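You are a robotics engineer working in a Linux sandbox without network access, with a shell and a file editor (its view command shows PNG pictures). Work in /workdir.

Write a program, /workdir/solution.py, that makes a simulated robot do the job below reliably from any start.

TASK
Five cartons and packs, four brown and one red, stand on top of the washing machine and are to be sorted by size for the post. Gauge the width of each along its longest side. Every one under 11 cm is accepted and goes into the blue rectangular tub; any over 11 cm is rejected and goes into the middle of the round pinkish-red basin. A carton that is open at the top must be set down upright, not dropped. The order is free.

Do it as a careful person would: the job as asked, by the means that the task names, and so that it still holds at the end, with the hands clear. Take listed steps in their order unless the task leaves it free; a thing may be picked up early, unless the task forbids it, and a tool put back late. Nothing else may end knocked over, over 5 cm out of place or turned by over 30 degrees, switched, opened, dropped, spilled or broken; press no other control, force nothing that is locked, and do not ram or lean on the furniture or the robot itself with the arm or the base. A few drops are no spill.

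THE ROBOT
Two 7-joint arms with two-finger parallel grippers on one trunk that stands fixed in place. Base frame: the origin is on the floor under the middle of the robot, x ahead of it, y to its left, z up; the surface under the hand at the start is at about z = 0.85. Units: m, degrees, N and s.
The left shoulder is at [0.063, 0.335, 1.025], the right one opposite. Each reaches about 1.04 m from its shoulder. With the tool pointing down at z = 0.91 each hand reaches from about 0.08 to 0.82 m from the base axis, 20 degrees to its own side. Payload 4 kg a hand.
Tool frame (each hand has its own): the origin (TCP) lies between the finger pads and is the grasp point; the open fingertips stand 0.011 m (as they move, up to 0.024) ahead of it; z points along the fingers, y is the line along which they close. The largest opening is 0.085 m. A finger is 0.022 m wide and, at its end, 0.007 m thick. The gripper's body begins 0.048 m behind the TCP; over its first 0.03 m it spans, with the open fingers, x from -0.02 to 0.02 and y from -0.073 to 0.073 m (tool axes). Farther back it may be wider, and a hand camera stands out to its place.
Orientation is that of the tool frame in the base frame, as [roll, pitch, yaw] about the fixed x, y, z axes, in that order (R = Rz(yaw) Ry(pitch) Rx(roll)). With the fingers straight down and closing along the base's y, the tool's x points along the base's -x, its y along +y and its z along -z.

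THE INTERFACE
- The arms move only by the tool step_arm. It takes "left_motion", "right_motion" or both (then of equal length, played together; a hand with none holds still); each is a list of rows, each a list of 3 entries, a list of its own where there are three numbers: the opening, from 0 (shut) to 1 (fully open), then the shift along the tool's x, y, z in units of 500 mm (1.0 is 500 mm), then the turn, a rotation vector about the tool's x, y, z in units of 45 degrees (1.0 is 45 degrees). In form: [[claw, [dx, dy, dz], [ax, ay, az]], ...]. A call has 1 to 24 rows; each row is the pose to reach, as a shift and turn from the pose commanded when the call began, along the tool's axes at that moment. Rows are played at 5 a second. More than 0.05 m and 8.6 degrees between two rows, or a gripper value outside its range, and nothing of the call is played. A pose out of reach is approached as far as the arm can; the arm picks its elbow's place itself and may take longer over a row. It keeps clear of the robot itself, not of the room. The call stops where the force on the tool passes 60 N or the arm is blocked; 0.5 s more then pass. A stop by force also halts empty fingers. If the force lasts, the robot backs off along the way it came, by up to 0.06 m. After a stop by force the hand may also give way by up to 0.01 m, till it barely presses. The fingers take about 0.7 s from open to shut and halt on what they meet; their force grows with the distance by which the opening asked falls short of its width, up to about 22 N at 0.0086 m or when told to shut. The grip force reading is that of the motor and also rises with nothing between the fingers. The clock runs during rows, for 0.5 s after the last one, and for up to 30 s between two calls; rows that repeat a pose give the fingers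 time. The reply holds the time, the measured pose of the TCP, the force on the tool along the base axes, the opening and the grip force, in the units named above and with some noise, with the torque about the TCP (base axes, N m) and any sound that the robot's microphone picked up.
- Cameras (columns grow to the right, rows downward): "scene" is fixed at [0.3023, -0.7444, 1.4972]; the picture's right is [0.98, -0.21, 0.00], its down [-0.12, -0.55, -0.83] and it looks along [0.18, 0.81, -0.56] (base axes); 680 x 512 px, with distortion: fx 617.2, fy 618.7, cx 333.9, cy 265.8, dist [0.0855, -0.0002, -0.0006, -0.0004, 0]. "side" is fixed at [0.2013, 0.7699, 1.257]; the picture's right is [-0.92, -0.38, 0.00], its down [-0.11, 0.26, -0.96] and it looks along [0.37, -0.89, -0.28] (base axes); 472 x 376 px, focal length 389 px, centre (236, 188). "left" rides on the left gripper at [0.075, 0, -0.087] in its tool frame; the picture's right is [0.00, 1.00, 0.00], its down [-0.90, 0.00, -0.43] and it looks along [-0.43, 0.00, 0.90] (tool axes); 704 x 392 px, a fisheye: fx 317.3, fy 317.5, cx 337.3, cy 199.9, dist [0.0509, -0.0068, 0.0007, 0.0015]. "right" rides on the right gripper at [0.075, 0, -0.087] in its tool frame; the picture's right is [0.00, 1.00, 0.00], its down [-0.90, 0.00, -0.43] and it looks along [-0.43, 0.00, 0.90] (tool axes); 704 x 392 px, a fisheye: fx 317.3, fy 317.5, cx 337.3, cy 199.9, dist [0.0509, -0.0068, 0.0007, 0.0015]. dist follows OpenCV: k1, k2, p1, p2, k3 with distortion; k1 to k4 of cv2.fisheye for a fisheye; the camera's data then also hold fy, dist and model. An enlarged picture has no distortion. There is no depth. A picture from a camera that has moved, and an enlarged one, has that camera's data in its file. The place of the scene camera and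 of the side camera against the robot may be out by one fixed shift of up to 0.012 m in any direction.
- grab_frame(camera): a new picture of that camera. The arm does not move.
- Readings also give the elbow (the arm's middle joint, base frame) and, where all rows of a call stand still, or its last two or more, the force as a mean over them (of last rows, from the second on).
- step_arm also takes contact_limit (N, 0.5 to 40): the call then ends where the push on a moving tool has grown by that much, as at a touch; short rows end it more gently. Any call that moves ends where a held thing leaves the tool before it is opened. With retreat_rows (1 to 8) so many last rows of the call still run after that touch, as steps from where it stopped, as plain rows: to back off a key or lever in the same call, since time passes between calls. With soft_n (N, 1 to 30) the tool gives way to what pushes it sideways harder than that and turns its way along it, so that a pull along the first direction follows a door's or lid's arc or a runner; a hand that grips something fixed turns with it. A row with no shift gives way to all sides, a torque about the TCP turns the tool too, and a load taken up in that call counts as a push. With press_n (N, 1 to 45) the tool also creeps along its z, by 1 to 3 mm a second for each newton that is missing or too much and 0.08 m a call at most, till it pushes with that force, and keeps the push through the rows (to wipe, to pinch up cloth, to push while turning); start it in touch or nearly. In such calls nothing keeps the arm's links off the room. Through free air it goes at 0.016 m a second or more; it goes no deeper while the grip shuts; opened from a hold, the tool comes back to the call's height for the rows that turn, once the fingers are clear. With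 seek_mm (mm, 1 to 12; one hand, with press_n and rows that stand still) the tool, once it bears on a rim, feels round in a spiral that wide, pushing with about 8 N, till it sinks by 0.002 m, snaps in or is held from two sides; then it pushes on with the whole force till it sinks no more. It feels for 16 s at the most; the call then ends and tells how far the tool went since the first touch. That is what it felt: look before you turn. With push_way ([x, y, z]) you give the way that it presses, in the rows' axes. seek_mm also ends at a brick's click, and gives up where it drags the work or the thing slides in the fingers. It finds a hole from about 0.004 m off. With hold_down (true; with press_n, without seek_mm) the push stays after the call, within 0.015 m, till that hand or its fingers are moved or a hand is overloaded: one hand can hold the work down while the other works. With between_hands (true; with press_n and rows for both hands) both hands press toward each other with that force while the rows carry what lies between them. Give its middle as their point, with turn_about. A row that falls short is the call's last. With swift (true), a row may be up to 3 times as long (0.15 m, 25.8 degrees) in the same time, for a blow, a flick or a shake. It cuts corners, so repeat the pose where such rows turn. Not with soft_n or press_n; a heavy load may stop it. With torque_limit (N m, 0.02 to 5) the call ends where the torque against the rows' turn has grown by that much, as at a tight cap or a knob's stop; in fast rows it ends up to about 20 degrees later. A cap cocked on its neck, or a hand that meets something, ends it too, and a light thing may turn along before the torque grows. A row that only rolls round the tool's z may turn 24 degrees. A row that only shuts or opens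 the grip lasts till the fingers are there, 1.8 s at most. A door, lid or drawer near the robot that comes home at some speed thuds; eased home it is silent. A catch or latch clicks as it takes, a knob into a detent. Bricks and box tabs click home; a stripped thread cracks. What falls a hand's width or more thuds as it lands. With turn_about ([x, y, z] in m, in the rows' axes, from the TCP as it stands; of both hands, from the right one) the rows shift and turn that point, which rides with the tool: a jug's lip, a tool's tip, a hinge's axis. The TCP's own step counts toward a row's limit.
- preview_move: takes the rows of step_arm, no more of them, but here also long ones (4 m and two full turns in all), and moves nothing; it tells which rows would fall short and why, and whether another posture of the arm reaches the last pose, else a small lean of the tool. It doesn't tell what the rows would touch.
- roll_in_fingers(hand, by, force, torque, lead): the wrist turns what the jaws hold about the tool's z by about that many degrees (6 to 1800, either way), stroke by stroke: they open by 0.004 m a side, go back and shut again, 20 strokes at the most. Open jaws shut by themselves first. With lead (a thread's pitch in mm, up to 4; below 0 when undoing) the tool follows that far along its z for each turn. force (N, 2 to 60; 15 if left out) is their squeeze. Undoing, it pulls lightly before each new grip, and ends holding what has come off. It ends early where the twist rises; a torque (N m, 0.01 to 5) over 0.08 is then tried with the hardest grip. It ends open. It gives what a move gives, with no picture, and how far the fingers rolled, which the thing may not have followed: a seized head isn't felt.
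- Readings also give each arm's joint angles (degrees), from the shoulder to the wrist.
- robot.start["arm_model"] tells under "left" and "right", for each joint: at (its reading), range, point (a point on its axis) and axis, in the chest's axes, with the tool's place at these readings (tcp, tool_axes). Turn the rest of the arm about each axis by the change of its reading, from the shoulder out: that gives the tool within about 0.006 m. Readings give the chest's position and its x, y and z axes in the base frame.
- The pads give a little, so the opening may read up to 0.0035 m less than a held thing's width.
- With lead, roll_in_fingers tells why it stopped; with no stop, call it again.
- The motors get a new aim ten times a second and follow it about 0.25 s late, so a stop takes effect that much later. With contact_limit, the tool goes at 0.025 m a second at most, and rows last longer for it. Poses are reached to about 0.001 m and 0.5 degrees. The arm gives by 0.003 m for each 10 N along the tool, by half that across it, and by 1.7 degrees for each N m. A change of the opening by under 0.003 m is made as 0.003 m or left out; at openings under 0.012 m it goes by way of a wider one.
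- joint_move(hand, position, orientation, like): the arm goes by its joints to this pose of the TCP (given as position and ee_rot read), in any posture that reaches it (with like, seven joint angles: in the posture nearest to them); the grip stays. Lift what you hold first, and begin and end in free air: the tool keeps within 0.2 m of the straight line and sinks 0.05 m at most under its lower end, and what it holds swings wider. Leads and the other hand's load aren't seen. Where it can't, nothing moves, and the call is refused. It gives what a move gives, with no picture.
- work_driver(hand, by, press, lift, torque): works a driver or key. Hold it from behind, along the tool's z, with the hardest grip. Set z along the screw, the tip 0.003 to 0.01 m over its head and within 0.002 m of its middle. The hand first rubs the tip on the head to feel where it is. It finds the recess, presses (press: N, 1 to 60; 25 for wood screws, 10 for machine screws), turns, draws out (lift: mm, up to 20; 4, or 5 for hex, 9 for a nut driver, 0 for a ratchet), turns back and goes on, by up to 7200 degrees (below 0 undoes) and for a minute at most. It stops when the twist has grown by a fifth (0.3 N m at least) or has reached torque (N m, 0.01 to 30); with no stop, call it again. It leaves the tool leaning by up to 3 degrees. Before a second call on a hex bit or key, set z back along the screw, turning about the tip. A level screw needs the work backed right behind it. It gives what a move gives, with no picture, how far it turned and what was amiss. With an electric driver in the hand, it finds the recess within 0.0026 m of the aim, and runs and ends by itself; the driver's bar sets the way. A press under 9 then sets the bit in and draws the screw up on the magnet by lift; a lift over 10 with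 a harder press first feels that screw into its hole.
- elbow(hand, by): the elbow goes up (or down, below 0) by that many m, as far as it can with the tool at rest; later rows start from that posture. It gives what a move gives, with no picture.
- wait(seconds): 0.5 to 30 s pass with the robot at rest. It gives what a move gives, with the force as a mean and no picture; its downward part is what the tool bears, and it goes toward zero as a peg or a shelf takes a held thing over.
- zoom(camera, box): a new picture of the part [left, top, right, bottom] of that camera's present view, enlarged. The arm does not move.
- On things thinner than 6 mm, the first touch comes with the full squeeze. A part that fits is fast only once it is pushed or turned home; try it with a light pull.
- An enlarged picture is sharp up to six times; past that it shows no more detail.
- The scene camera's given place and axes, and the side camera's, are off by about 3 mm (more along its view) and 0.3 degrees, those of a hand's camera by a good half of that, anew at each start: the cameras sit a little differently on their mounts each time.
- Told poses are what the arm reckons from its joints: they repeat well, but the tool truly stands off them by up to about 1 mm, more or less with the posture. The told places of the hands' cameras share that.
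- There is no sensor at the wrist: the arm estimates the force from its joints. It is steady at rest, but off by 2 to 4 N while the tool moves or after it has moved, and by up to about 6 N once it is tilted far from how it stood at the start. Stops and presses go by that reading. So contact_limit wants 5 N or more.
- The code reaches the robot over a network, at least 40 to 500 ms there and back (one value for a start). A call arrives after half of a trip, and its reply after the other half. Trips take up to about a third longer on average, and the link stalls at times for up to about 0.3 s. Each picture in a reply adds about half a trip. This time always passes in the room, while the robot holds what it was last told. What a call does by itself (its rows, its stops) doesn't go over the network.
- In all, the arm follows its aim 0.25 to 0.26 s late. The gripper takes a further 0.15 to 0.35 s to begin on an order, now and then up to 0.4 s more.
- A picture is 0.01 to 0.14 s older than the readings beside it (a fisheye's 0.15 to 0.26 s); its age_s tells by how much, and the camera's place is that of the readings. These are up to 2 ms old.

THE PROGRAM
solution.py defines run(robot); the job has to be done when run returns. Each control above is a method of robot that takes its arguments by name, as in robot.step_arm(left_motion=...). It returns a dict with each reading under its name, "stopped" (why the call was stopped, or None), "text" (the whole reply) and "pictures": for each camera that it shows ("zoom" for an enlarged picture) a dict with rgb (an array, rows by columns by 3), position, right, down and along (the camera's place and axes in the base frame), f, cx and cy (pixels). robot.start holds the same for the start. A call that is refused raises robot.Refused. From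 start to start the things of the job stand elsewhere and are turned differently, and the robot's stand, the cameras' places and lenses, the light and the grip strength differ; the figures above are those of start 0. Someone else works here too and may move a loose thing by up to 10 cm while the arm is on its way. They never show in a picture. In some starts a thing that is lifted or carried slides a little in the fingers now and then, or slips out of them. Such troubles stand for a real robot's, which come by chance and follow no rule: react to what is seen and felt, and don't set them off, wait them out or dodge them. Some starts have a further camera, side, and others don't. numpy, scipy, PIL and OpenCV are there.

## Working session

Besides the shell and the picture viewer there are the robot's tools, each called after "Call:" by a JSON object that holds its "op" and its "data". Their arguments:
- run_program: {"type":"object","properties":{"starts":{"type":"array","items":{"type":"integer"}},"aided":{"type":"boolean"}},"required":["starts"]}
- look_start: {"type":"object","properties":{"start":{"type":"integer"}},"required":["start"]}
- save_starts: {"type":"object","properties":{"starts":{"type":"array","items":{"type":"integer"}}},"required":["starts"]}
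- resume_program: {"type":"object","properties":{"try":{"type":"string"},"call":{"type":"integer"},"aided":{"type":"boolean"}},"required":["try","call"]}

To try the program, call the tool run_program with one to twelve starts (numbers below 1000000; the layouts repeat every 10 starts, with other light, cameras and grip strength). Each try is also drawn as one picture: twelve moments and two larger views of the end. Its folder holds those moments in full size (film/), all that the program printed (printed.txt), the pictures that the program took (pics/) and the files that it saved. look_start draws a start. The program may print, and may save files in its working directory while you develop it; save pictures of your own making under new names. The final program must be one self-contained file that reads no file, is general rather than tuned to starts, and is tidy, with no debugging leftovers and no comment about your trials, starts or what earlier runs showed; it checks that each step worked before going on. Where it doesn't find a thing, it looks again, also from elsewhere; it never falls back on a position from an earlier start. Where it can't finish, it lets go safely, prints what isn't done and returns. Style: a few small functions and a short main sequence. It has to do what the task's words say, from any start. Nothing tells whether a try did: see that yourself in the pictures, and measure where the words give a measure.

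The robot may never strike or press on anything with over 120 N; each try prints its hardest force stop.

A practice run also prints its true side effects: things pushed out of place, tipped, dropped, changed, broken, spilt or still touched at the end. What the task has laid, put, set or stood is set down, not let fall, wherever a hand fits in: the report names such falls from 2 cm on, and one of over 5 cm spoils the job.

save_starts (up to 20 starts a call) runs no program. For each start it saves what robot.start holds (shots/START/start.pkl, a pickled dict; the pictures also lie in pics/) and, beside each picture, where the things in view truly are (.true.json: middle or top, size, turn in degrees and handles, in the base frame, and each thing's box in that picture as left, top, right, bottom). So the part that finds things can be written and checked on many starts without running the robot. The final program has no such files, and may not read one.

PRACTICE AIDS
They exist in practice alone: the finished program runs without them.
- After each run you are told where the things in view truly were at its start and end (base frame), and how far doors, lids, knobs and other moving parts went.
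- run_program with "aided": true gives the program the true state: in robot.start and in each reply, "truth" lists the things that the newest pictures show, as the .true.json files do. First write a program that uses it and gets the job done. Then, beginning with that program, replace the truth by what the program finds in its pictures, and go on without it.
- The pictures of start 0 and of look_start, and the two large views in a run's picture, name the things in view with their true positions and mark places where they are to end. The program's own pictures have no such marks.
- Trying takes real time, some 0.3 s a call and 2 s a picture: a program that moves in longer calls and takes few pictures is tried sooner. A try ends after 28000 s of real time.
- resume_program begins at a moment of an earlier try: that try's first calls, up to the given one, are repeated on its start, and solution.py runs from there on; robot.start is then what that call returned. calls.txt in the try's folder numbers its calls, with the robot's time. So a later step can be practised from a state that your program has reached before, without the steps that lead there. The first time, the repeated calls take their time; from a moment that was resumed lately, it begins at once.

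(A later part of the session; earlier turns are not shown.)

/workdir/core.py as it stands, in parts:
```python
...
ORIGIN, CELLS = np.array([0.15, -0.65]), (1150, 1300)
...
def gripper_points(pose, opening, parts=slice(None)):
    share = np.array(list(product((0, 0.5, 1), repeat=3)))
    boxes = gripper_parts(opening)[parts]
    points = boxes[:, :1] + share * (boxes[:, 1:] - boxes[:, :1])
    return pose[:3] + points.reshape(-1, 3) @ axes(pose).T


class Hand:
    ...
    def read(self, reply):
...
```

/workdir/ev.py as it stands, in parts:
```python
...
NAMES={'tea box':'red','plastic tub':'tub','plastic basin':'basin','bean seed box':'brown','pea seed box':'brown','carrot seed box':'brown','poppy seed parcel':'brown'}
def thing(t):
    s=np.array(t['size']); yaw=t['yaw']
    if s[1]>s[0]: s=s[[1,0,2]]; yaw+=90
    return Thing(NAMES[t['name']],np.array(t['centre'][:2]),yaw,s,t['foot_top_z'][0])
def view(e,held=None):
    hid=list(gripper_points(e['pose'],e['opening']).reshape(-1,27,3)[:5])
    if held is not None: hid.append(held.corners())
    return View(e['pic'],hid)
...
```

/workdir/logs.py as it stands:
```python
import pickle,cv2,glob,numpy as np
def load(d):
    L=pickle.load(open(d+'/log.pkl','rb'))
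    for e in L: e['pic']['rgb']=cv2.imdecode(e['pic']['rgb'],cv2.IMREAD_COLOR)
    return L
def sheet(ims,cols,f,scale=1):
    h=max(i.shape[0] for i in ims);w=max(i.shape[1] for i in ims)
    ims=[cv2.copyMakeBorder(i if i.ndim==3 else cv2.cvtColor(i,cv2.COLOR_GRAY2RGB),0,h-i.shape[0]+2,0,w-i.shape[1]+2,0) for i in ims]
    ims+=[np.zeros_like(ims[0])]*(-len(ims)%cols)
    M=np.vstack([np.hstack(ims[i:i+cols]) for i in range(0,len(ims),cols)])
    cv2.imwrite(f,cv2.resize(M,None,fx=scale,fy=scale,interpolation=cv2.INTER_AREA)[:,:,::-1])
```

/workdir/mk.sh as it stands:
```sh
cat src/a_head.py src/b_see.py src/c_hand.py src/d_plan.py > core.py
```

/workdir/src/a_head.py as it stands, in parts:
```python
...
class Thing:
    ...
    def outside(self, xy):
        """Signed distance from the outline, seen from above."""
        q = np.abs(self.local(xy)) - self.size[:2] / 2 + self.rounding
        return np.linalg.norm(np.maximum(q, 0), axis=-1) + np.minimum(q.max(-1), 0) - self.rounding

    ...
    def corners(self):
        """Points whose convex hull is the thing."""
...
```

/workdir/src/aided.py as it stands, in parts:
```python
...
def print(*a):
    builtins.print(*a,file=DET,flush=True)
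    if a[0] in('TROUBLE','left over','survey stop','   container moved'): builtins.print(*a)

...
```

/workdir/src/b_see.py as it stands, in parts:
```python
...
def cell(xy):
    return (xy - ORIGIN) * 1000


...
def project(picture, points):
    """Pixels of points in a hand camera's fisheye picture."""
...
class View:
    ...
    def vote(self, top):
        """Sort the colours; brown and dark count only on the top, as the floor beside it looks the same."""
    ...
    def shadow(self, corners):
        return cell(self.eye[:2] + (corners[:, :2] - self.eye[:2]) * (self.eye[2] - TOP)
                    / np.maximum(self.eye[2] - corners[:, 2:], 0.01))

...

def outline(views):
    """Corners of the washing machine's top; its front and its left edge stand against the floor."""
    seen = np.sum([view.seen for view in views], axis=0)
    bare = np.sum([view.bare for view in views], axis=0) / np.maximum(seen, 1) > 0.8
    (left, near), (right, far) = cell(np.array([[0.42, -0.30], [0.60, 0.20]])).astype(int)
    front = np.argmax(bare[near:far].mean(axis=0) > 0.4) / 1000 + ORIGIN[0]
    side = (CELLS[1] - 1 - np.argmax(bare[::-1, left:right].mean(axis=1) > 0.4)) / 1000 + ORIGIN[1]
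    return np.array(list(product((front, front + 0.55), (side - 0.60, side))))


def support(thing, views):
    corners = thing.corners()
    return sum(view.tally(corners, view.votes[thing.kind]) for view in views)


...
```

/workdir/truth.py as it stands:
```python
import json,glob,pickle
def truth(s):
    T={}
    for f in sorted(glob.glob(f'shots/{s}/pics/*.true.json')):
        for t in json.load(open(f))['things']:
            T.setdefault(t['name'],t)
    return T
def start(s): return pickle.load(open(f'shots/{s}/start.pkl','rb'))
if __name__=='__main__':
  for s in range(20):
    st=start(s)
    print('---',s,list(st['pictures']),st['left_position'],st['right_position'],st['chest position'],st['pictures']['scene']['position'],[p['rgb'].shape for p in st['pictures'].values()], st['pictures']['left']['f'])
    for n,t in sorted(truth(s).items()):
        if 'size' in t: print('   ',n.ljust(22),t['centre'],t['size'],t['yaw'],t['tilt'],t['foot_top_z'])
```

```bash
cd /workdir && cat > v1.py <<'EOF'
from logs import *
import sys
ims=[]
for d in sys.argv[1:]:
    L=load(d); ims+=[e['pic']['rgb'] for e in L[:4]]
sheet(ims,2,'my/a.png',1)
EOF
python3 v1.py runs/004_start0 runs/005_start9; sh mk.sh; for d in runs/004* runs/005* runs/006*; do python3 - <<EOF
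from logs import *
L=load('$d'); print('$d',len(L),' '.join(e['tag'][:2] for e in L))
EOF
done
```

```text
runs/004_start0 64 su su su su ho ne gr li ov lo do af su su su su ho ne gr li ov lo do af su su su su ho ne gr li ov lo do af su su su su ho ne gr li ov lo do af su su su su ho ne gr li ov lo do af su su su su
runs/005_start1 83 su su su su ho ne gr li ov lo do af su su su su ho ne gr li ov lo do af su su su su ho ne tr su su su su ho ne gr li ov lo do af su su su su ho ne gr li ov lo do af su su su su ho ne gr li ov lo do af su su su su ho ne gr li ov lo do af su su su su
runs/005_start2 76 su su su su ho ne gr li ov lo do af su su su su ho ne gr li ov lo do af su su su su ho ne gr li ov lo do af su su su su ho ne gr li ov lo do af su su su su ho ne gr li ov lo do af su su su su ho ne gr li ov lo do af su su su su
runs/005_start3 60 su su su su ho ne gr li ov lo do af su su su su ho ne gr li ov lo do af su su su su ho ne gr li ov lo do af su su su su ho ne gr li ov lo do af su su su su ho ne gr li ov lo do af
runs/005_start5 71 su su su su ho ne gr li ov lo do af su su su su ho ne gr li ov lo do af su su su su ho ne gr li ov lo do af su su su su ho ne tr su su su su ho ne gr li ov lo do af su su su su ho ne gr li ov lo do af su su su su
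runs/005_start7 88 su su su su ho ne gr li ov lo do af su su su su ho ne gr li ov lo do af su su su su ho ne gr li ov lo do af su su su su ho ne gr li ov lo do af su su su su ho ne gr li ov lo do af su su su su ho ne gr li ov lo do af su su su su ho ne gr li ov lo do af su su su su
runs/005_start9 102 su su su su ho ne gr li ov lo do af su su su su ho ne gr li ov lo do af su su su su ho ne tr su su su su ho ne gr li ov lo do af su su su su ho ne gr li ov lo do af su su su su ho ne gr li ov lo do af su su su su ho ne gr li ov lo do af su su su su ho ne tr su su su su ho ne gr li ov lo do af su su su su
runs/006_start4 76 su su su su ho ne gr li ov lo do af su su su su ho ne gr li ov lo do af su su su su ho ne gr li ov lo do af su su su su ho ne gr li ov lo do af su su su su ho ne gr li ov lo do af su su su su ho ne gr li ov lo do af su su su su
runs/006_start6 76 su su su su ho ne gr li ov lo do af su su su su ho ne gr li ov lo do af su su su su ho ne gr li ov lo do af su su su su ho ne gr li ov lo do af su su su su ho ne gr li ov lo do af su su su su ho ne gr li ov lo do af su su su su
```

View /workdir/my/a.png

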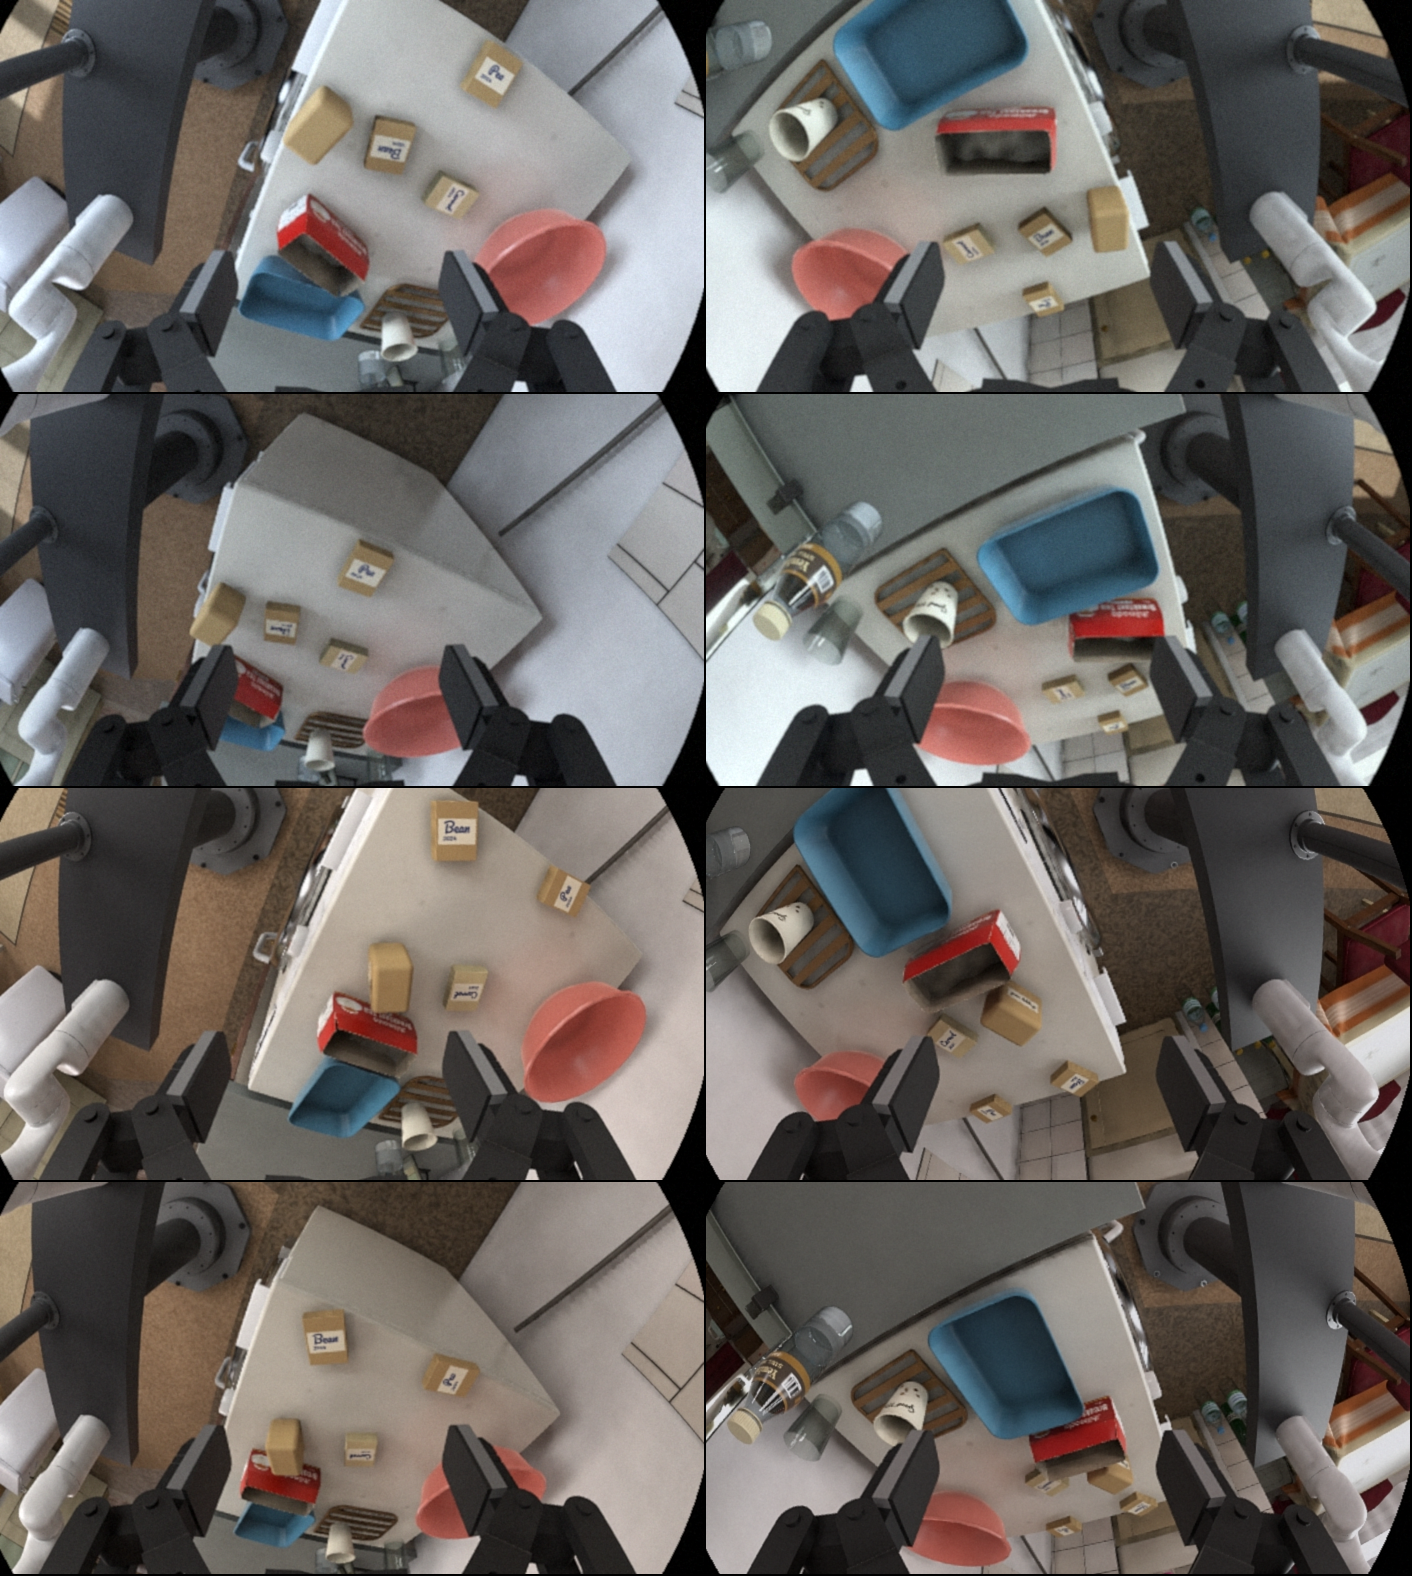

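```bash
cd /workdir && python3 - <<'EOF'
import re
s=open('src/b_see.py').read()
s=s.replace("""    seen = np.sum([view.seen for view in views], axis=0)
    bare =""","""    views = views[:2]
    seen = np.sum([view.seen for view in views], axis=0)
    bare =""")
open('src/b_see.py','w').write(s)
EOF
sh mk.sh
cat > v2.py <<'EOF'
from ev import *
d=sys.argv[1]; idx=list(map(int,sys.argv[2].split(',')))
L=load(d); V=[view(L[i]) for i in idx]; top=outline([view(e) for e in L[:2]]); [v.vote(top) for v in V]
T={k:thing(t) for k,t in L[idx[-1]]['truth'].items()}
ims=[]
for k,t in T.items():
    if t.kind!='brown': continue
    for v in V:
        sh=v.shadow(t.corners()); c=sh.mean(0).astype(int); R=75
        def crop(a): return cv2.resize(cv2.getRectSubPix(a.astype(np.float32),(2*R,2*R),tuple(map(float,c))),None,fx=1.3,fy=1.3)
        col=np.exp(np.dstack([v.colour[...,2]+v.colour[...,0],v.colour[...,2],v.colour[...,2]-v.colour[...,1]]))*180
        for im in (np.clip(crop(col),0,255), np.clip(crop(np.dstack([v.colour[...,1]*600+60]*3)),0,255)):
            im=im.astype(np.uint8).copy()
            cv2.polylines(im,[cv2.convexHull(np.round((sh-c+R)*1.3*16).astype(np.int32))],True,(255,0,0),1,cv2.LINE_AA,4); ims.append(im)
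sheet(ims,2*len(V),'my/a.png',1)
EOF
python3 v2.py runs/004_start0 0,1,2,3
```

```text
(no output)
```

View /workdir/my/a.png

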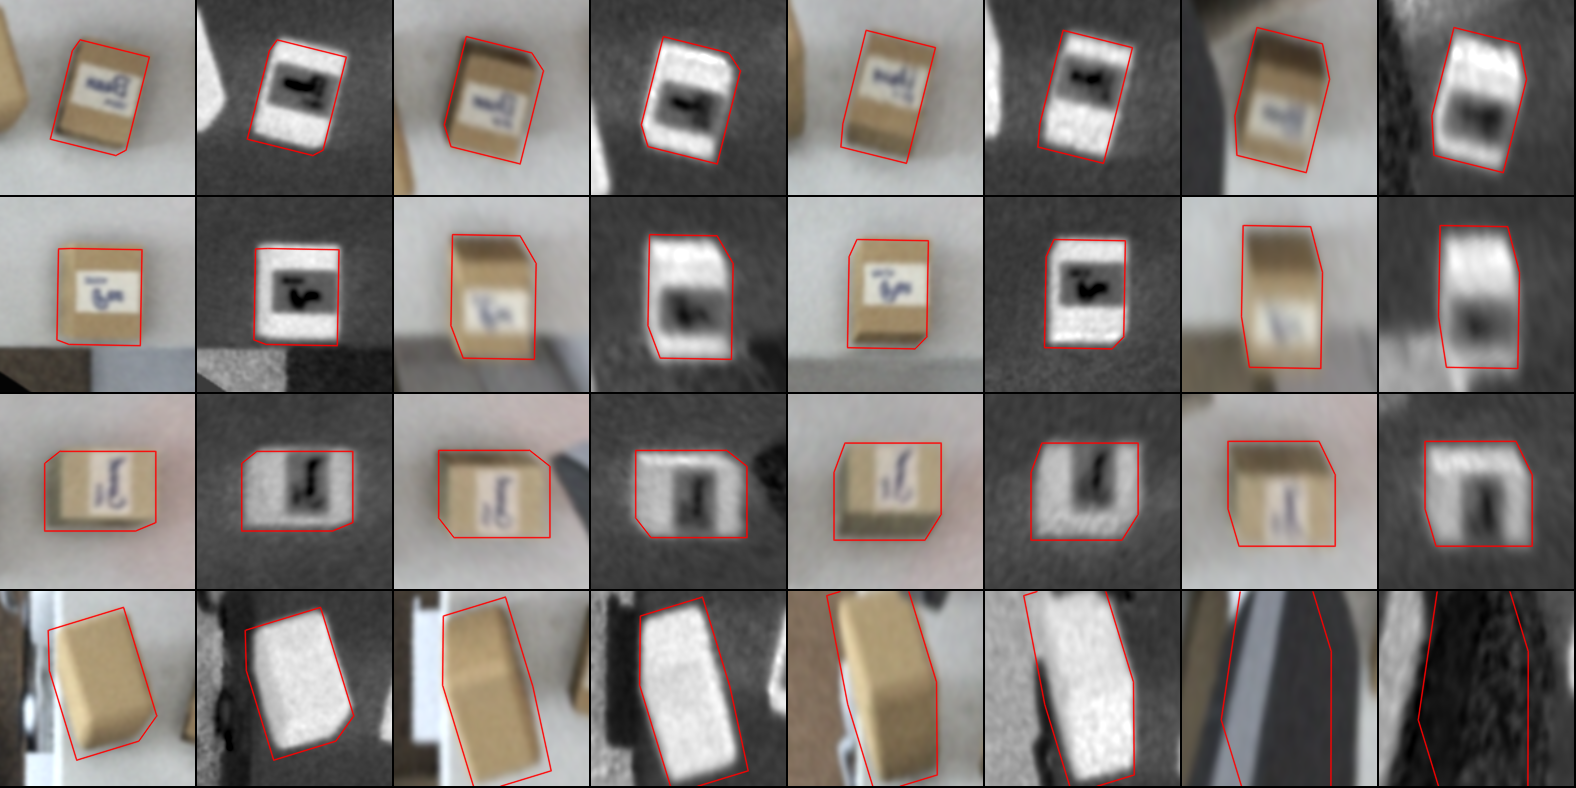

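```bash
cd /workdir && python3 ev.py runs/004* runs/005* runs/006*; python3 - <<'EOF'
from ev import *
from truth import truth
for s in range(10):
    T={k:thing(t) for k,t in truth(s).items() if k in NAMES}
    g=[]
    for a in T:
        for b in T:
            if a<b:
                g.append((round(1000*min(T[a].outside(T[b].corners()[:,:2]).min(),T[b].outside(T[a].corners()[:,:2]).min())),a[:5],b[:9]))
    print(s,sorted(g)[:4])
EOF
```

```text
runs/004_start0 [ 357. -209.  907.  391.] times 0.6 0.7 1.5
    plastic tu [-2.   1.3 -0.   0.   0.   0. ] 0.81
    plastic ba [ 0.7  5.5 -0.   0.   0.   0. ] 0.93
    tea box    [  1.5  -4.2   0.5  -8.9 -12.9  -6.3] 0.49
    poppy seed [-1.7 -1.4  1.2 -8.5 -7.1  1.2] 0.89
    carrot see [ 0.4 -0.5  1.1 -3.6 -5.3  0.6] 0.56
    pea seed b [-0.7 -0.2 -0.7 -6.5 -4.5  4.7] 0.57
    bean seed  [ 1.3 -0.1  1.4 -6.  -5.9  2. ] 0.44
runs/005_start1 [ 382. -335.  932.  265.] times 0.4 0.7 1.5
    plastic tu [-0.1 -1.8  0.4  0.   0.   0. ] 0.85
    plastic ba [-3.3 -2.   0.   0.   0.   0. ] 0.94
    tea box    [ -1.1   3.8  -0.3 -13.8  -3.7  -1.5] 0.51
    poppy seed [-2.9 -2.9 -0.3 -3.8 -5.3 -3. ] 0.83
    bean seed  [-1.4  3.6  0.   0.1 -0.8 -2.5] 0.58
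    pea seed b [ 3.  -3.  -0.2 -0.3  0.3 -3.7] 0.59
    carrot see [ 0.5 -3.9  0.3 -0.8 -1.6 -4.4] 0.6
runs/005_start2 [ 358. -211.  908.  389.] times 0.3 0.6 1.4
    plastic tu [-0.2  1.1  0.3  0.   0.   0. ] 0.9
    plastic ba [ 1.5  1.9 -0.   0.   0.   0. ] 0.92
    tea box    [  3.9  -0.7   1.6 -14.   -0.9  -3. ] 0.51
    bean seed  [ 1.   1.3 -0.4 -3.3 -1.8  1.5] 0.59
    pea seed b [-0.8 -0.4  0.5 -2.3 -1.9  0.2] 0.62
    carrot see [ 0.2 -1.2 -0.1 -3.  -2.2  0.7] 0.52
    poppy seed [-0.1  1.5  0.8 -2.7 -5.9 -0.5] 0.72
runs/005_start3 [ 356. -230.  906.  370.] times 0.4 0.7 1.5
    plastic tu [-0.1 -4.   0.8  0.   0.   0. ] 0.92
    plastic ba [-2.2 -5.3  0.   0.   0.   0. ] 0.94
    tea box    [  3.7  -2.6   7.8  -9.7 -26.    6.2] 0.43
    pea seed b [ 0.3 -1.4 -0.6  1.7  1.2 -5.6] 0.56
    poppy seed [ 2.9 -0.3  0.1 -2.3 -2.6 -4.8] 0.74
    bean seed  [ 0.9  1.2  0.1 -0.7 -0.2 -0.6] 0.57
runs/005_start5 [ 356. -235.  906.  365.] times 0.4 0.7 1.5
    plastic tu [-2.2  0.2  0.3  0.   0.   0. ] 0.93
    plastic ba [ 0.7  5.9 -0.   0.   0.   0. ] 0.92
    tea box    [ -0.5  -2.4   0.2  -6.8 -34.1   8.7] 0.46
    pea seed b [-2.2  1.7  0.1 -2.5 -5.6  5.5] 0.54
    poppy seed [-1.1 -1.1 -0.4 -6.8 -7.7  0.3] 0.82
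    bean seed  [ 0.5 -0.3  0.4 -1.5 -4.7  3. ] 0.56
    carrot see [-0.1  0.3 -0.6 -2.8 -5.8  1.9] 0.54
runs/005_start7 [ 383. -284.  933.  316.] times 0.4 0.7 1.5
    plastic tu [ 1.3 -3.1 -0.3  0.   0.   0. ] 0.85
    plastic ba [-2.5 -4.9  0.   0.   0.   0. ] 0.95
    tea box    [  3.7  -3.6  -2.1 -18.    4.   -2. ] 0.53
    pea seed b [-0.8  4.  -0.5  0.1  0.2 -1.8] 0.59
    bean seed  [-3.7 -0.1 -0.7  0.3  0.6 -2.2] 0.59
    poppy seed [ 3.1 -1.9 -0.6 -5.2 -3.6 -1.7] 0.75
    carrot see [ 1.4 -4.4  0.2 -2.  -2.4 -0.5] 0.59
runs/005_start9 [ 382. -328.  932.  272.] times 0.4 0.7 1.4
    plastic tu [ 1.1  1.5 -0.5  0.   0.   0. ] 0.84
    plastic ba [-1.4 -5.6  0.   0.   0.   0. ] 0.93
    tea box    [  3.    1.3  -3.  -17.8   4.4   0.4] 0.52
    bean seed  [ 3.2  0.8  0.3  0.7 -0.  -2.3] 0.52
    poppy seed [-1.6 -0.8 -0.4 -4.4 -4.4 -1.1] 0.77
    pea seed b [-0.3 -1.3 -0.3  3.1 -1.6 -4.9] 0.46
runs/006_start4 [ 356. -220.  906.  380.] times 0.4 0.7 1.4
    plastic tu [-0.4 -1.4  0.7  0.   0.   0. ] 0.86
    plastic ba [ 3.3  0.5 -0.   0.   0.   0. ] 0.9
    tea box    [ -3.4   2.3  -0.5 -18.   -2.5  -4.3] 0.49
    poppy seed [-2.2  0.4 -0.4 -7.6 -2.6 -2. ] 0.92
    carrot see [-1.7  2.6  0.3 -0.  -0.5 -2. ] 0.4
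    pea seed b [-2.1  0.5 -0.5 -1.3  0.1 -0.5] 0.58
    bean seed  [ 1.3  0.8  0.4 -2.  -1.1  1.6] 0.54
runs/006_start6 [ 384. -335.  934.  265.] times 0.3 0.6 1.4
    plastic tu [-2.2 -0.5 -0.4  0.   0.   0. ] 0.89
    plastic ba [-0.5 -3.3  0.   0.   0.   0. ] 0.92
    tea box    [ -7.6   1.5   1.3 -23.7   5.9  -6.7] 0.49
    poppy seed [-0.7  1.4  0.4 -3.2 -5.3 -3. ] 0.88
    carrot see [ 1.1  0.5  0.5  1.6  0.1 -4. ] 0.54
    bean seed  [-1.7  1.1  0.  -0.2  2.1 -3.4] 0.56
0 [(12, 'plast', 'tea box'), (29, 'bean ', 'poppy see'), (37, 'carro', 'plastic b'), (53, 'bean ', 'carrot se')]
1 [(53, 'carro', 'pea seed '), (57, 'carro', 'poppy see'), (58, 'plast', 'tea box'), (59, 'pea s', 'poppy see')]
2 [(20, 'carro', 'plastic b'), (26, 'poppy', 'tea box'), (49, 'carro', 'poppy see'), (58, 'carro', 'pea seed ')]
3 [(16, 'carro', 'poppy see'), (24, 'plast', 'tea box'), (52, 'poppy', 'tea box'), (57, 'carro', 'pea seed ')]
4 [(32, 'carro', 'plastic b'), (33, 'bean ', 'pea seed '), (39, 'plast', 'tea box'), (47, 'pea s', 'plastic b')]
5 [(44, 'poppy', 'tea box'), (47, 'carro', 'tea box'), (53, 'bean ', 'pea seed '), (55, 'plast', 'tea box')]
6 [(26, 'bean ', 'pea seed '), (30, 'carro', 'poppy see'), (38, 'plast', 'tea box'), (47, 'carro', 'tea box')]
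7 [(21, 'poppy', 'tea box'), (30, 'plast', 'tea box'), (35, 'bean ', 'pea seed '), (53, 'bean ', 'poppy see')]
8 [(19, 'bean ', 'poppy see'), (30, 'bean ', 'pea seed '), (42, 'plast', 'tea box'), (47, 'carro', 'poppy see')]
9 [(20, 'plast', 'tea box'), (24, 'poppy', 'tea box'), (51, 'carro', 'tea box'), (70, 'carro', 'poppy see')]
```

```bash
cd /workdir && cat > v3.py <<'EOF'
from ev import *
import json
def edge(views,axis,span,reach):
    tot=0
    for v in views:
        g=np.abs(cv2.GaussianBlur(cv2.Sobel(v.colour,-1,1-axis,axis),(0,0),1.5)).sum(axis=2)*v.seen
        if axis==0: g=g.T
        a,b=((np.array(span)-ORIGIN[1-axis])*1000).astype(int)
        tot=tot+np.median(np.minimum(g[:,a:b],1),axis=1)
    a,b=((np.array(reach)-ORIGIN[axis])*1000).astype(int)
    p=tot[a:b]; k=np.argmax(p); q=p.copy(); q[max(0,k-8):k+8]=0
    return round(reach[0]+k/1000,3),round(p[k],2),round(reach[0]+np.argmax(q)/1000,3),round(q.max(),2)
for d in sys.argv[1:]:
    L=load(d); V=[view(e) for e in L[:4]]
    print(d,edge(V,0,(-.25,.2),(.3,.47)),edge(V,1,(.42,.85),(.15,.42)))
EOF
python3 v3.py runs/004* runs/005* runs/006*
```

```text
runs/004_start0 (np.float64(0.338), np.float32(1.49), np.float64(0.365), np.float32(1.14)) (np.float64(0.269), np.float32(0.75), np.float64(0.374), np.float32(0.22))
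runs/005_start1 (np.float64(0.376), np.float32(1.05), np.float64(0.416), np.float32(0.81)) (np.float64(0.267), np.float32(0.78), np.float64(0.258), np.float32(0.28))
runs/005_start2 (np.float64(0.361), np.float32(1.63), np.float64(0.34), np.float32(1.27)) (np.float64(0.319), np.float32(0.43), np.float64(0.327), np.float32(0.18))
runs/005_start3 (np.float64(0.364), np.float32(1.22), np.float64(0.338), np.float32(1.16)) (np.float64(0.222), np.float32(0.79), np.float64(0.213), np.float32(0.42))
runs/005_start5 (np.float64(0.338), np.float32(1.11), np.float64(0.364), np.float32(1.08)) (np.float64(0.222), np.float32(0.59), np.float64(0.362), np.float32(0.15))
runs/005_start7 (np.float64(0.379), np.float32(1.21), np.float64(0.418), np.float32(0.94)) (np.float64(0.315), np.float32(0.62), np.float64(0.388), np.float32(0.23))
runs/005_start9 (np.float64(0.416), np.float32(1.24), np.float64(0.377), np.float32(1.21)) (np.float64(0.274), np.float32(0.59), np.float64(0.376), np.float32(0.2))
runs/006_start4 (np.float64(0.34), np.float32(1.55), np.float64(0.36), np.float32(1.31)) (np.float64(0.268), np.float32(0.92), np.float64(0.373), np.float32(0.2))
runs/006_start6 (np.float64(0.378), np.float32(1.16), np.float64(0.418), np.float32(1.06)) (np.float64(0.274), np.float32(0.54), np.float64(0.376), np.float32(0.32))
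```

```bash
cd /workdir && python3 - <<'EOF'
s=open('src/b_see.py').read()
a=s.index('def outline'); b=s.index('def support')
s=s[:a]+'''def outline(views):
    """Corners of the washing machine's top, from its front against the floor and its long left edge."""
    (left, near), (right, middle), (_, far) = cell(np.array([[0.42, -0.25], [0.85, 0.15], [0.85, 0.42]])).astype(int)
    bare = np.sum([view.bare for view in views], axis=0) > 0.8 * np.sum([view.seen for view in views], axis=0)
    front = ORIGIN[0] + np.argmax(bare[near:middle].mean(axis=0) > 0.4) / 1000
    steps = [np.abs(cv2.blur(cv2.Sobel(view.colour, -1, 0, 1), (5, 5))).sum(axis=2) * view.seen for view in views]
    side = 0.15 + np.argmax(np.median(np.array(steps)[:, middle:far, left:right], axis=2).sum(axis=0)) / 1000
    return np.array(list(product((front, front + 0.55), (side - 0.60, side))))


'''+s[b:]
open('src/b_see.py','w').write(s)
EOF
sh mk.sh;  python3 ev.py runs/005_start3 runs/006_start6 runs/005_start9
```

```text
runs/005_start3 [ 357. -378.  907.  222.] times 0.7 0.7 1.4
    plastic tu [-0.1 -4.   0.8  0.   0.   0. ] 0.92
    plastic ba [-2.2 -5.3  0.   0.   0.   0. ] 0.94
    tea box    [  4.8  -2.8   7.4 -10.5 -25.7   7.4] 0.44
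    pea seed b [ 0.3 -1.4 -0.6  1.7  1.2 -5.6] 0.56
    poppy seed [ 3.  -0.2  0.1 -2.4 -2.9 -4.9] 0.75
    bean seed  [ 0.4  1.3  0.8 -0.2  0.3 -1.4] 0.55
runs/006_start6 [ 397. -326.  947.  274.] times 0.5 0.7 1.4
    plastic tu [-2.2 -0.5 -0.4  0.   0.   0. ] 0.89
    plastic ba [-0.5 -3.3  0.   0.   0.   0. ] 0.92
    tea box    [ -7.6   1.5   1.3 -23.7   5.9  -6.7] 0.49
    poppy seed [-0.7  1.4  0.4 -3.2 -5.3 -3. ] 0.88
    carrot see [ 1.1  0.5  0.5  1.6  0.1 -4. ] 0.54
    pea seed b [ 0.1 -1.5  0.9  2.6  0.2 -3.7] 0.47
    bean seed  [-2.1  0.8  0.1 -0.7  1.6 -2.1] 0.57
runs/005_start9 [ 395. -326.  945.  274.] times 0.5 0.7 1.4
    plastic tu [ 1.1  1.5 -0.5  0.   0.   0. ] 0.84
    plastic ba [-1.4 -5.6  0.   0.   0.   0. ] 0.93
    tea box    [  3.    1.3  -3.  -17.8   4.4   0.4] 0.52
    bean seed  [ 3.4  0.6  0.9  0.5 -0.6 -1.2] 0.53
    poppy seed [-1.6 -0.8 -0.4 -4.4 -4.4 -1.1] 0.77
    pea seed b [-0.1 -1.7 -0.5  2.6 -1.  -4.8] 0.49
```

View /workdir/my/a.png

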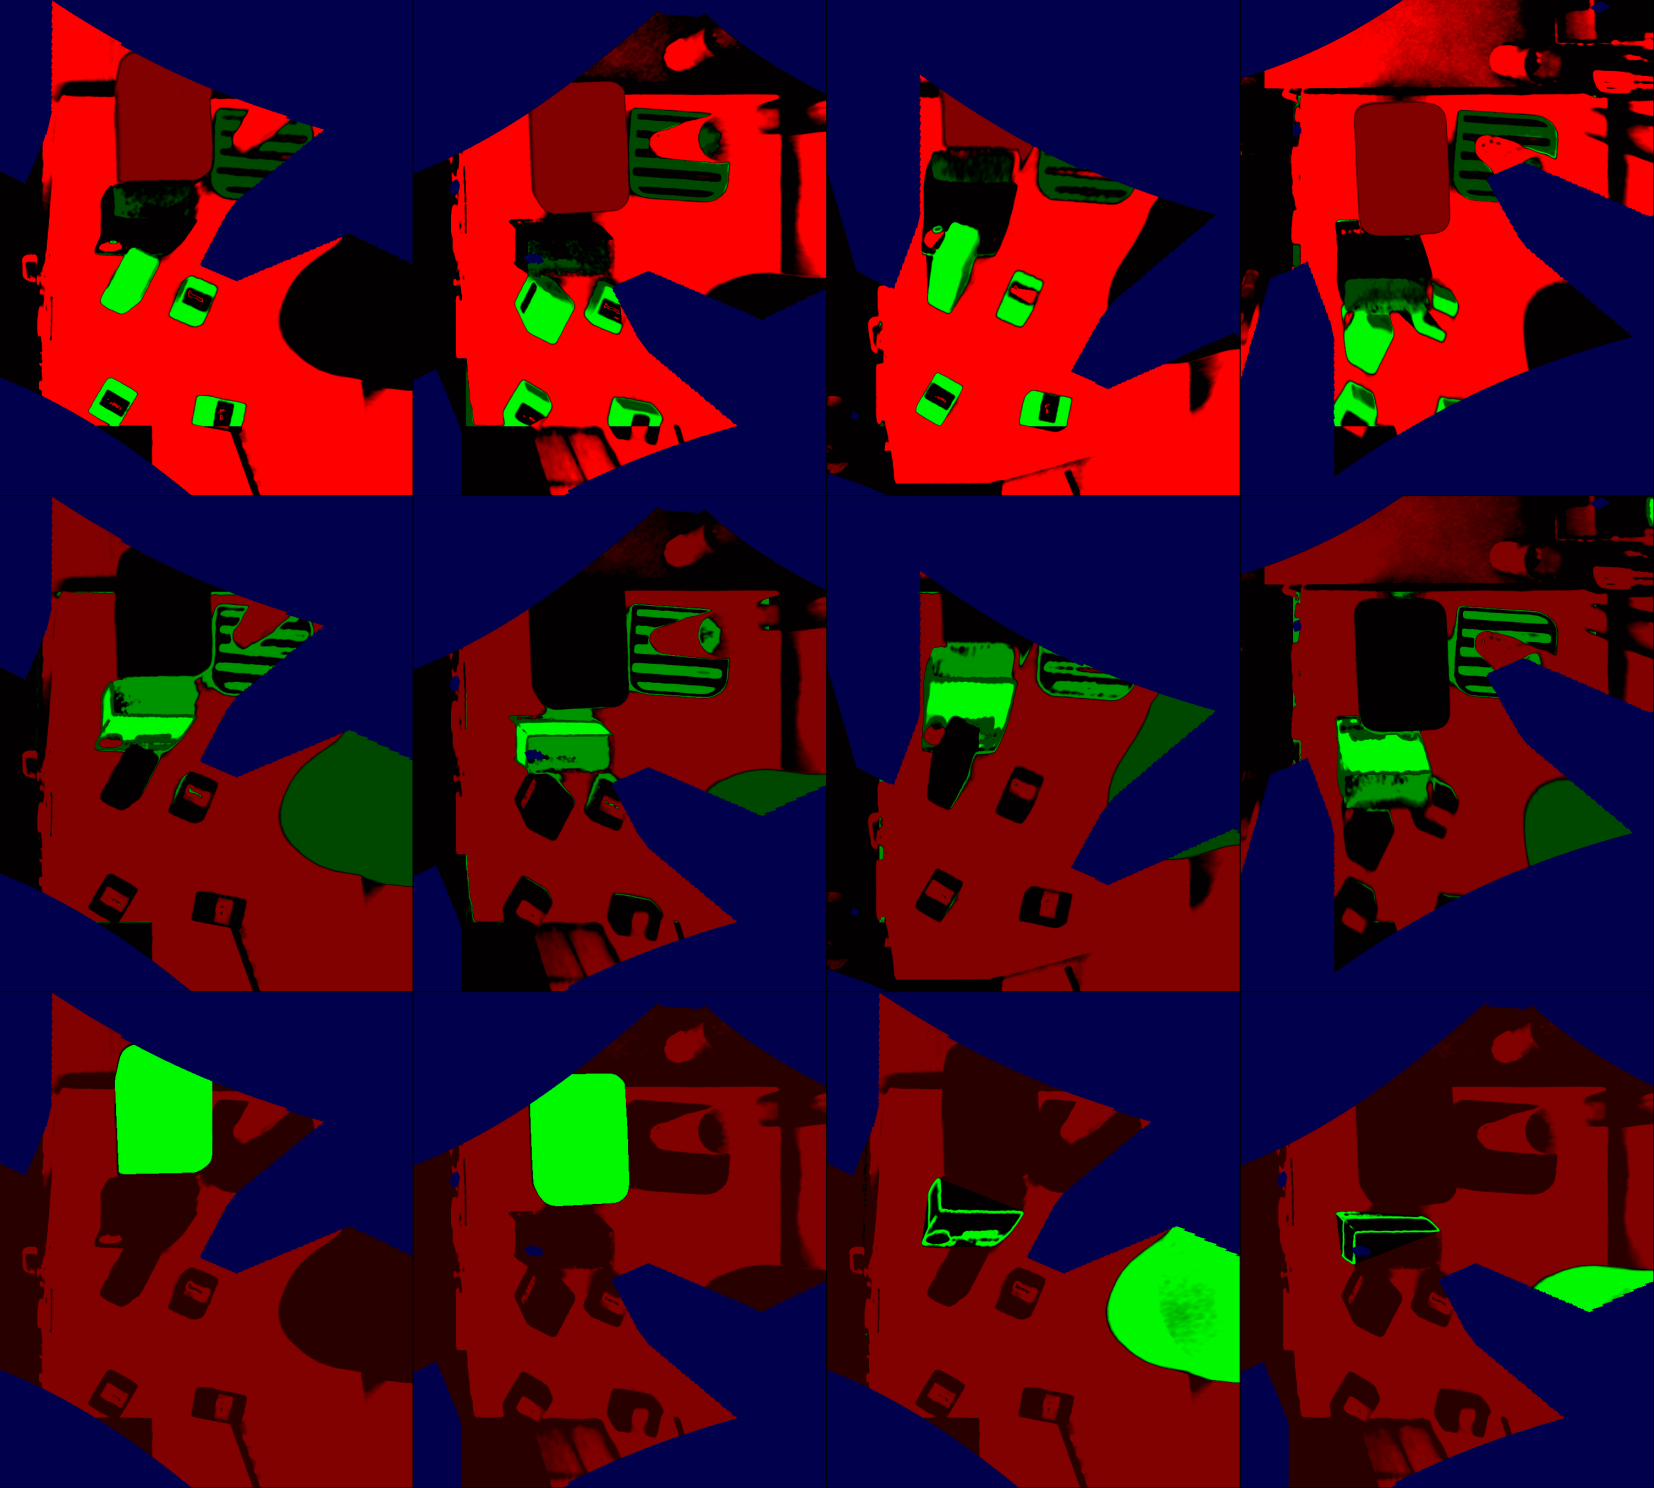

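```bash
cd /workdir && cat > v4.py <<'EOF'
from ev import *
ims=[]
L=load('runs/005_start1')
sel=[L[0]]+[e for e in L if e['tag'] in('hover','near','gripped','over')]
pick=[sel[0]]+sel[1:5]+sel[5:9]+sel[-4:-1]
for e in pick:
    im=e['pic']['rgb'].copy()
    for pts in gripper_points(e['pose'],e['opening']).reshape(-1,27,3)[:5]:
        cv2.polylines(im,[cv2.convexHull(np.round(project(e['pic'],pts)).astype(np.int32))],True,(0,255,0),1)
    cv2.putText(im,e['tag']+' %.3f'%e['opening'],(5,20),0,.7,(255,255,0),2)
    ims.append(im)
sheet(ims,3,'my/a.png',.85)
EOF
python3 v4.py
```

```text
(no output)
```

View /workdir/my/a.png

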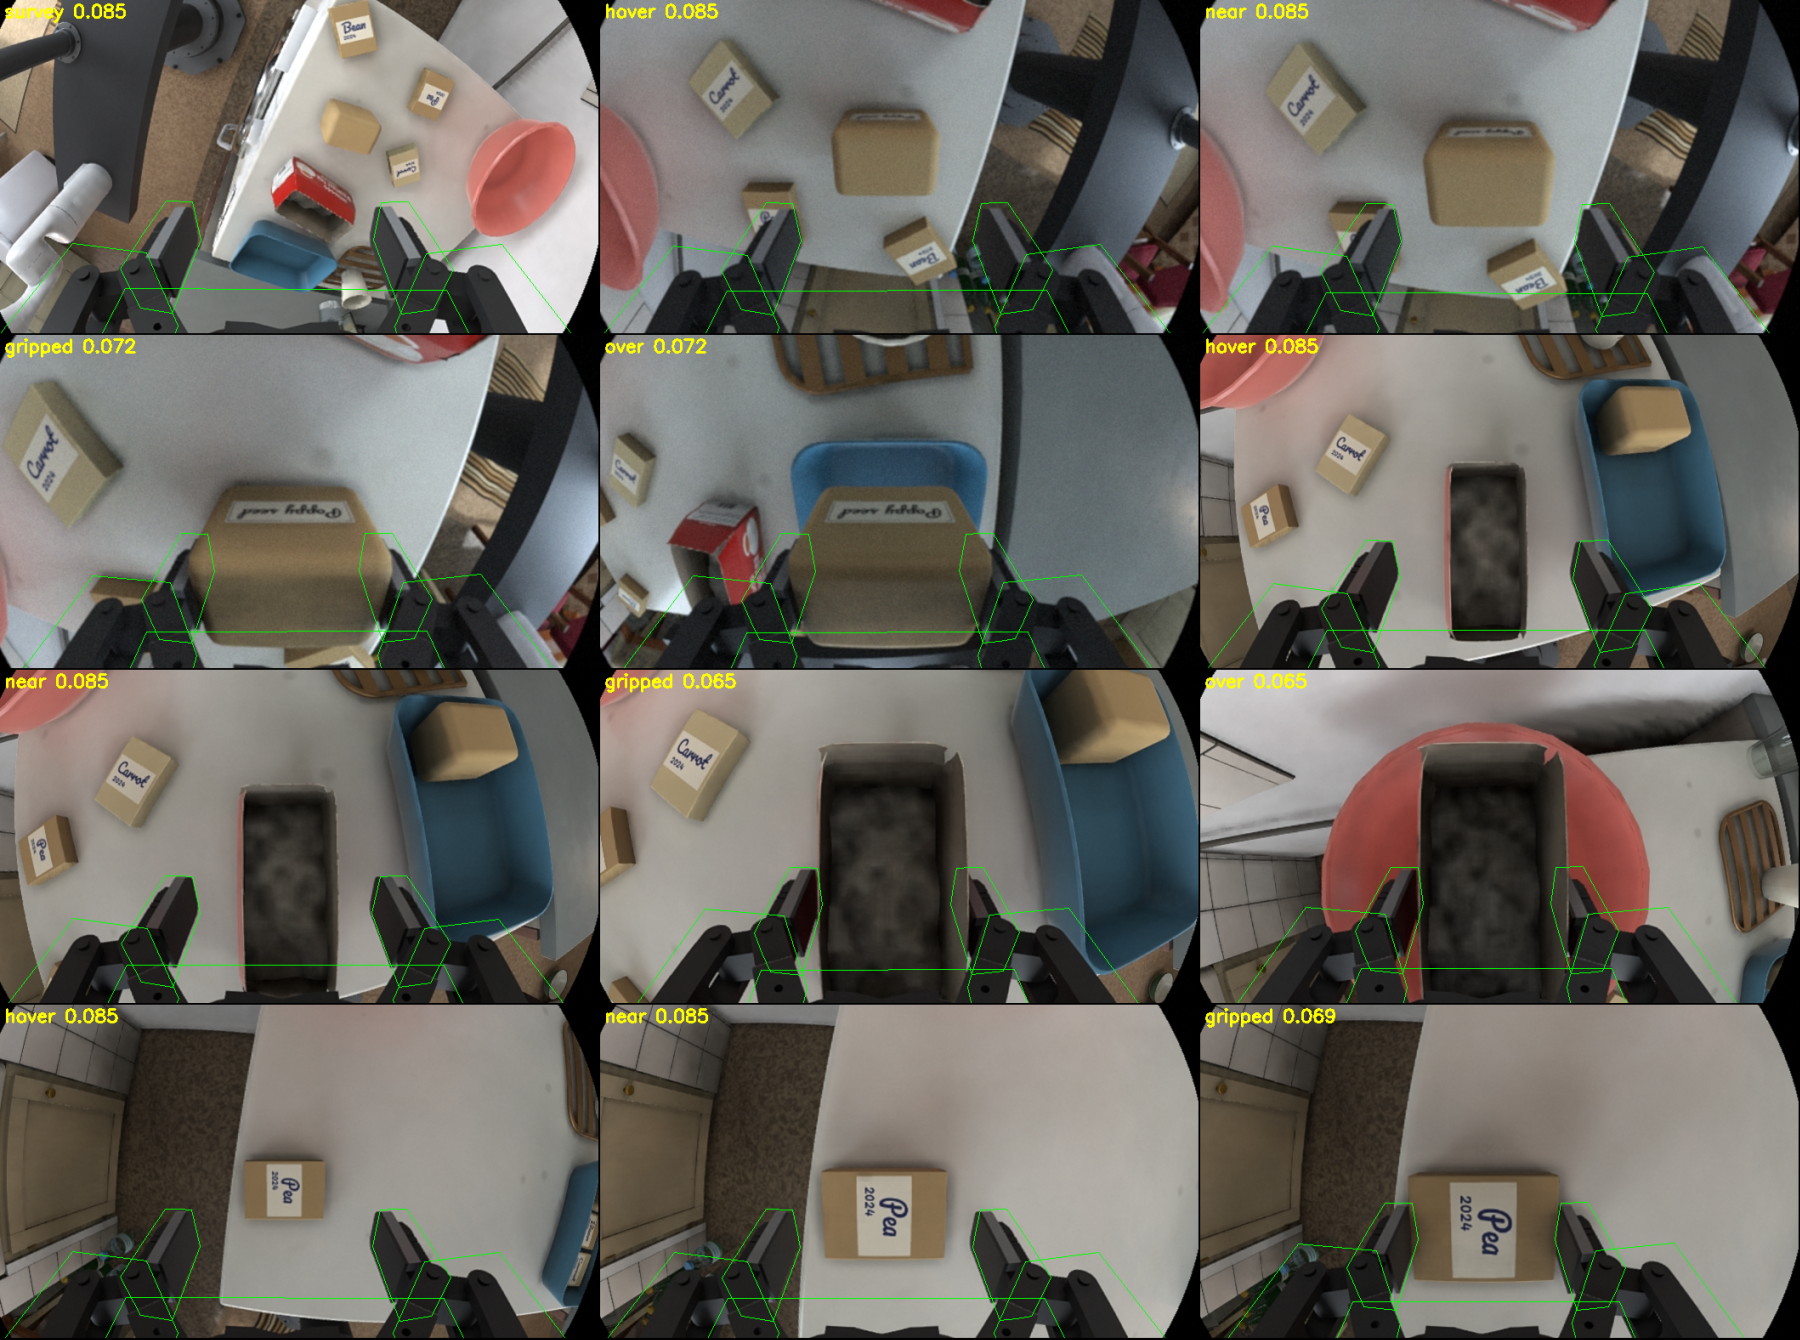

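```bash
cd /workdir && cat > v2.py <<'EOF'
from ev import *
ims=[]
for d in sys.argv[2:]:
  L=load(d); top=outline([view(e) for e in L[:4]])
  idx=[0,1,2,3]+[i for i,e in enumerate(L) if e['tag'] in('hover','near') and thing(e['truth']['tea box']).outside(e['pose'][:2])<0 and abs(e['pose'][4])>5][:2]
  for i in idx:
        v=view(L[i]).vote(top); t=thing(L[i]['truth']['tea box'] if i>3 else L[3]['truth']['tea box'])
        sh=v.shadow(t.corners()); c=(sh.min(0)+sh.max(0))//2; R=140; k=1
        def crop(a): return cv2.resize(cv2.getRectSubPix(a.astype(np.float32),(2*R,2*R),tuple(map(float,c))),None,fx=k,fy=k)
        col=np.exp(np.dstack([v.colour[...,2]+v.colour[...,0],v.colour[...,2],v.colour[...,2]-v.colour[...,1]]))*180
        if sys.argv[1]=='v': w=v.votes['red']/v.sharpness; col=np.dstack([-w*255,w*255,~v.seen*80])
        im=np.clip(crop(col),0,255).astype(np.uint8).copy()
        cv2.polylines(im,[cv2.convexHull(np.round((sh-c+R)*k*16).astype(np.int32))],True,(255,255,0),1,cv2.LINE_AA,4); ims.append(im)
  ims+=[ims[0]*0]*(-len(ims)%6)
sheet(ims,6,'my/a.png',1)
EOF
python3 v2.py c runs/004_start0 runs/005_start3 runs/005_start5 runs/006_start6 runs/005_start9
```

```text
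(no output)
```

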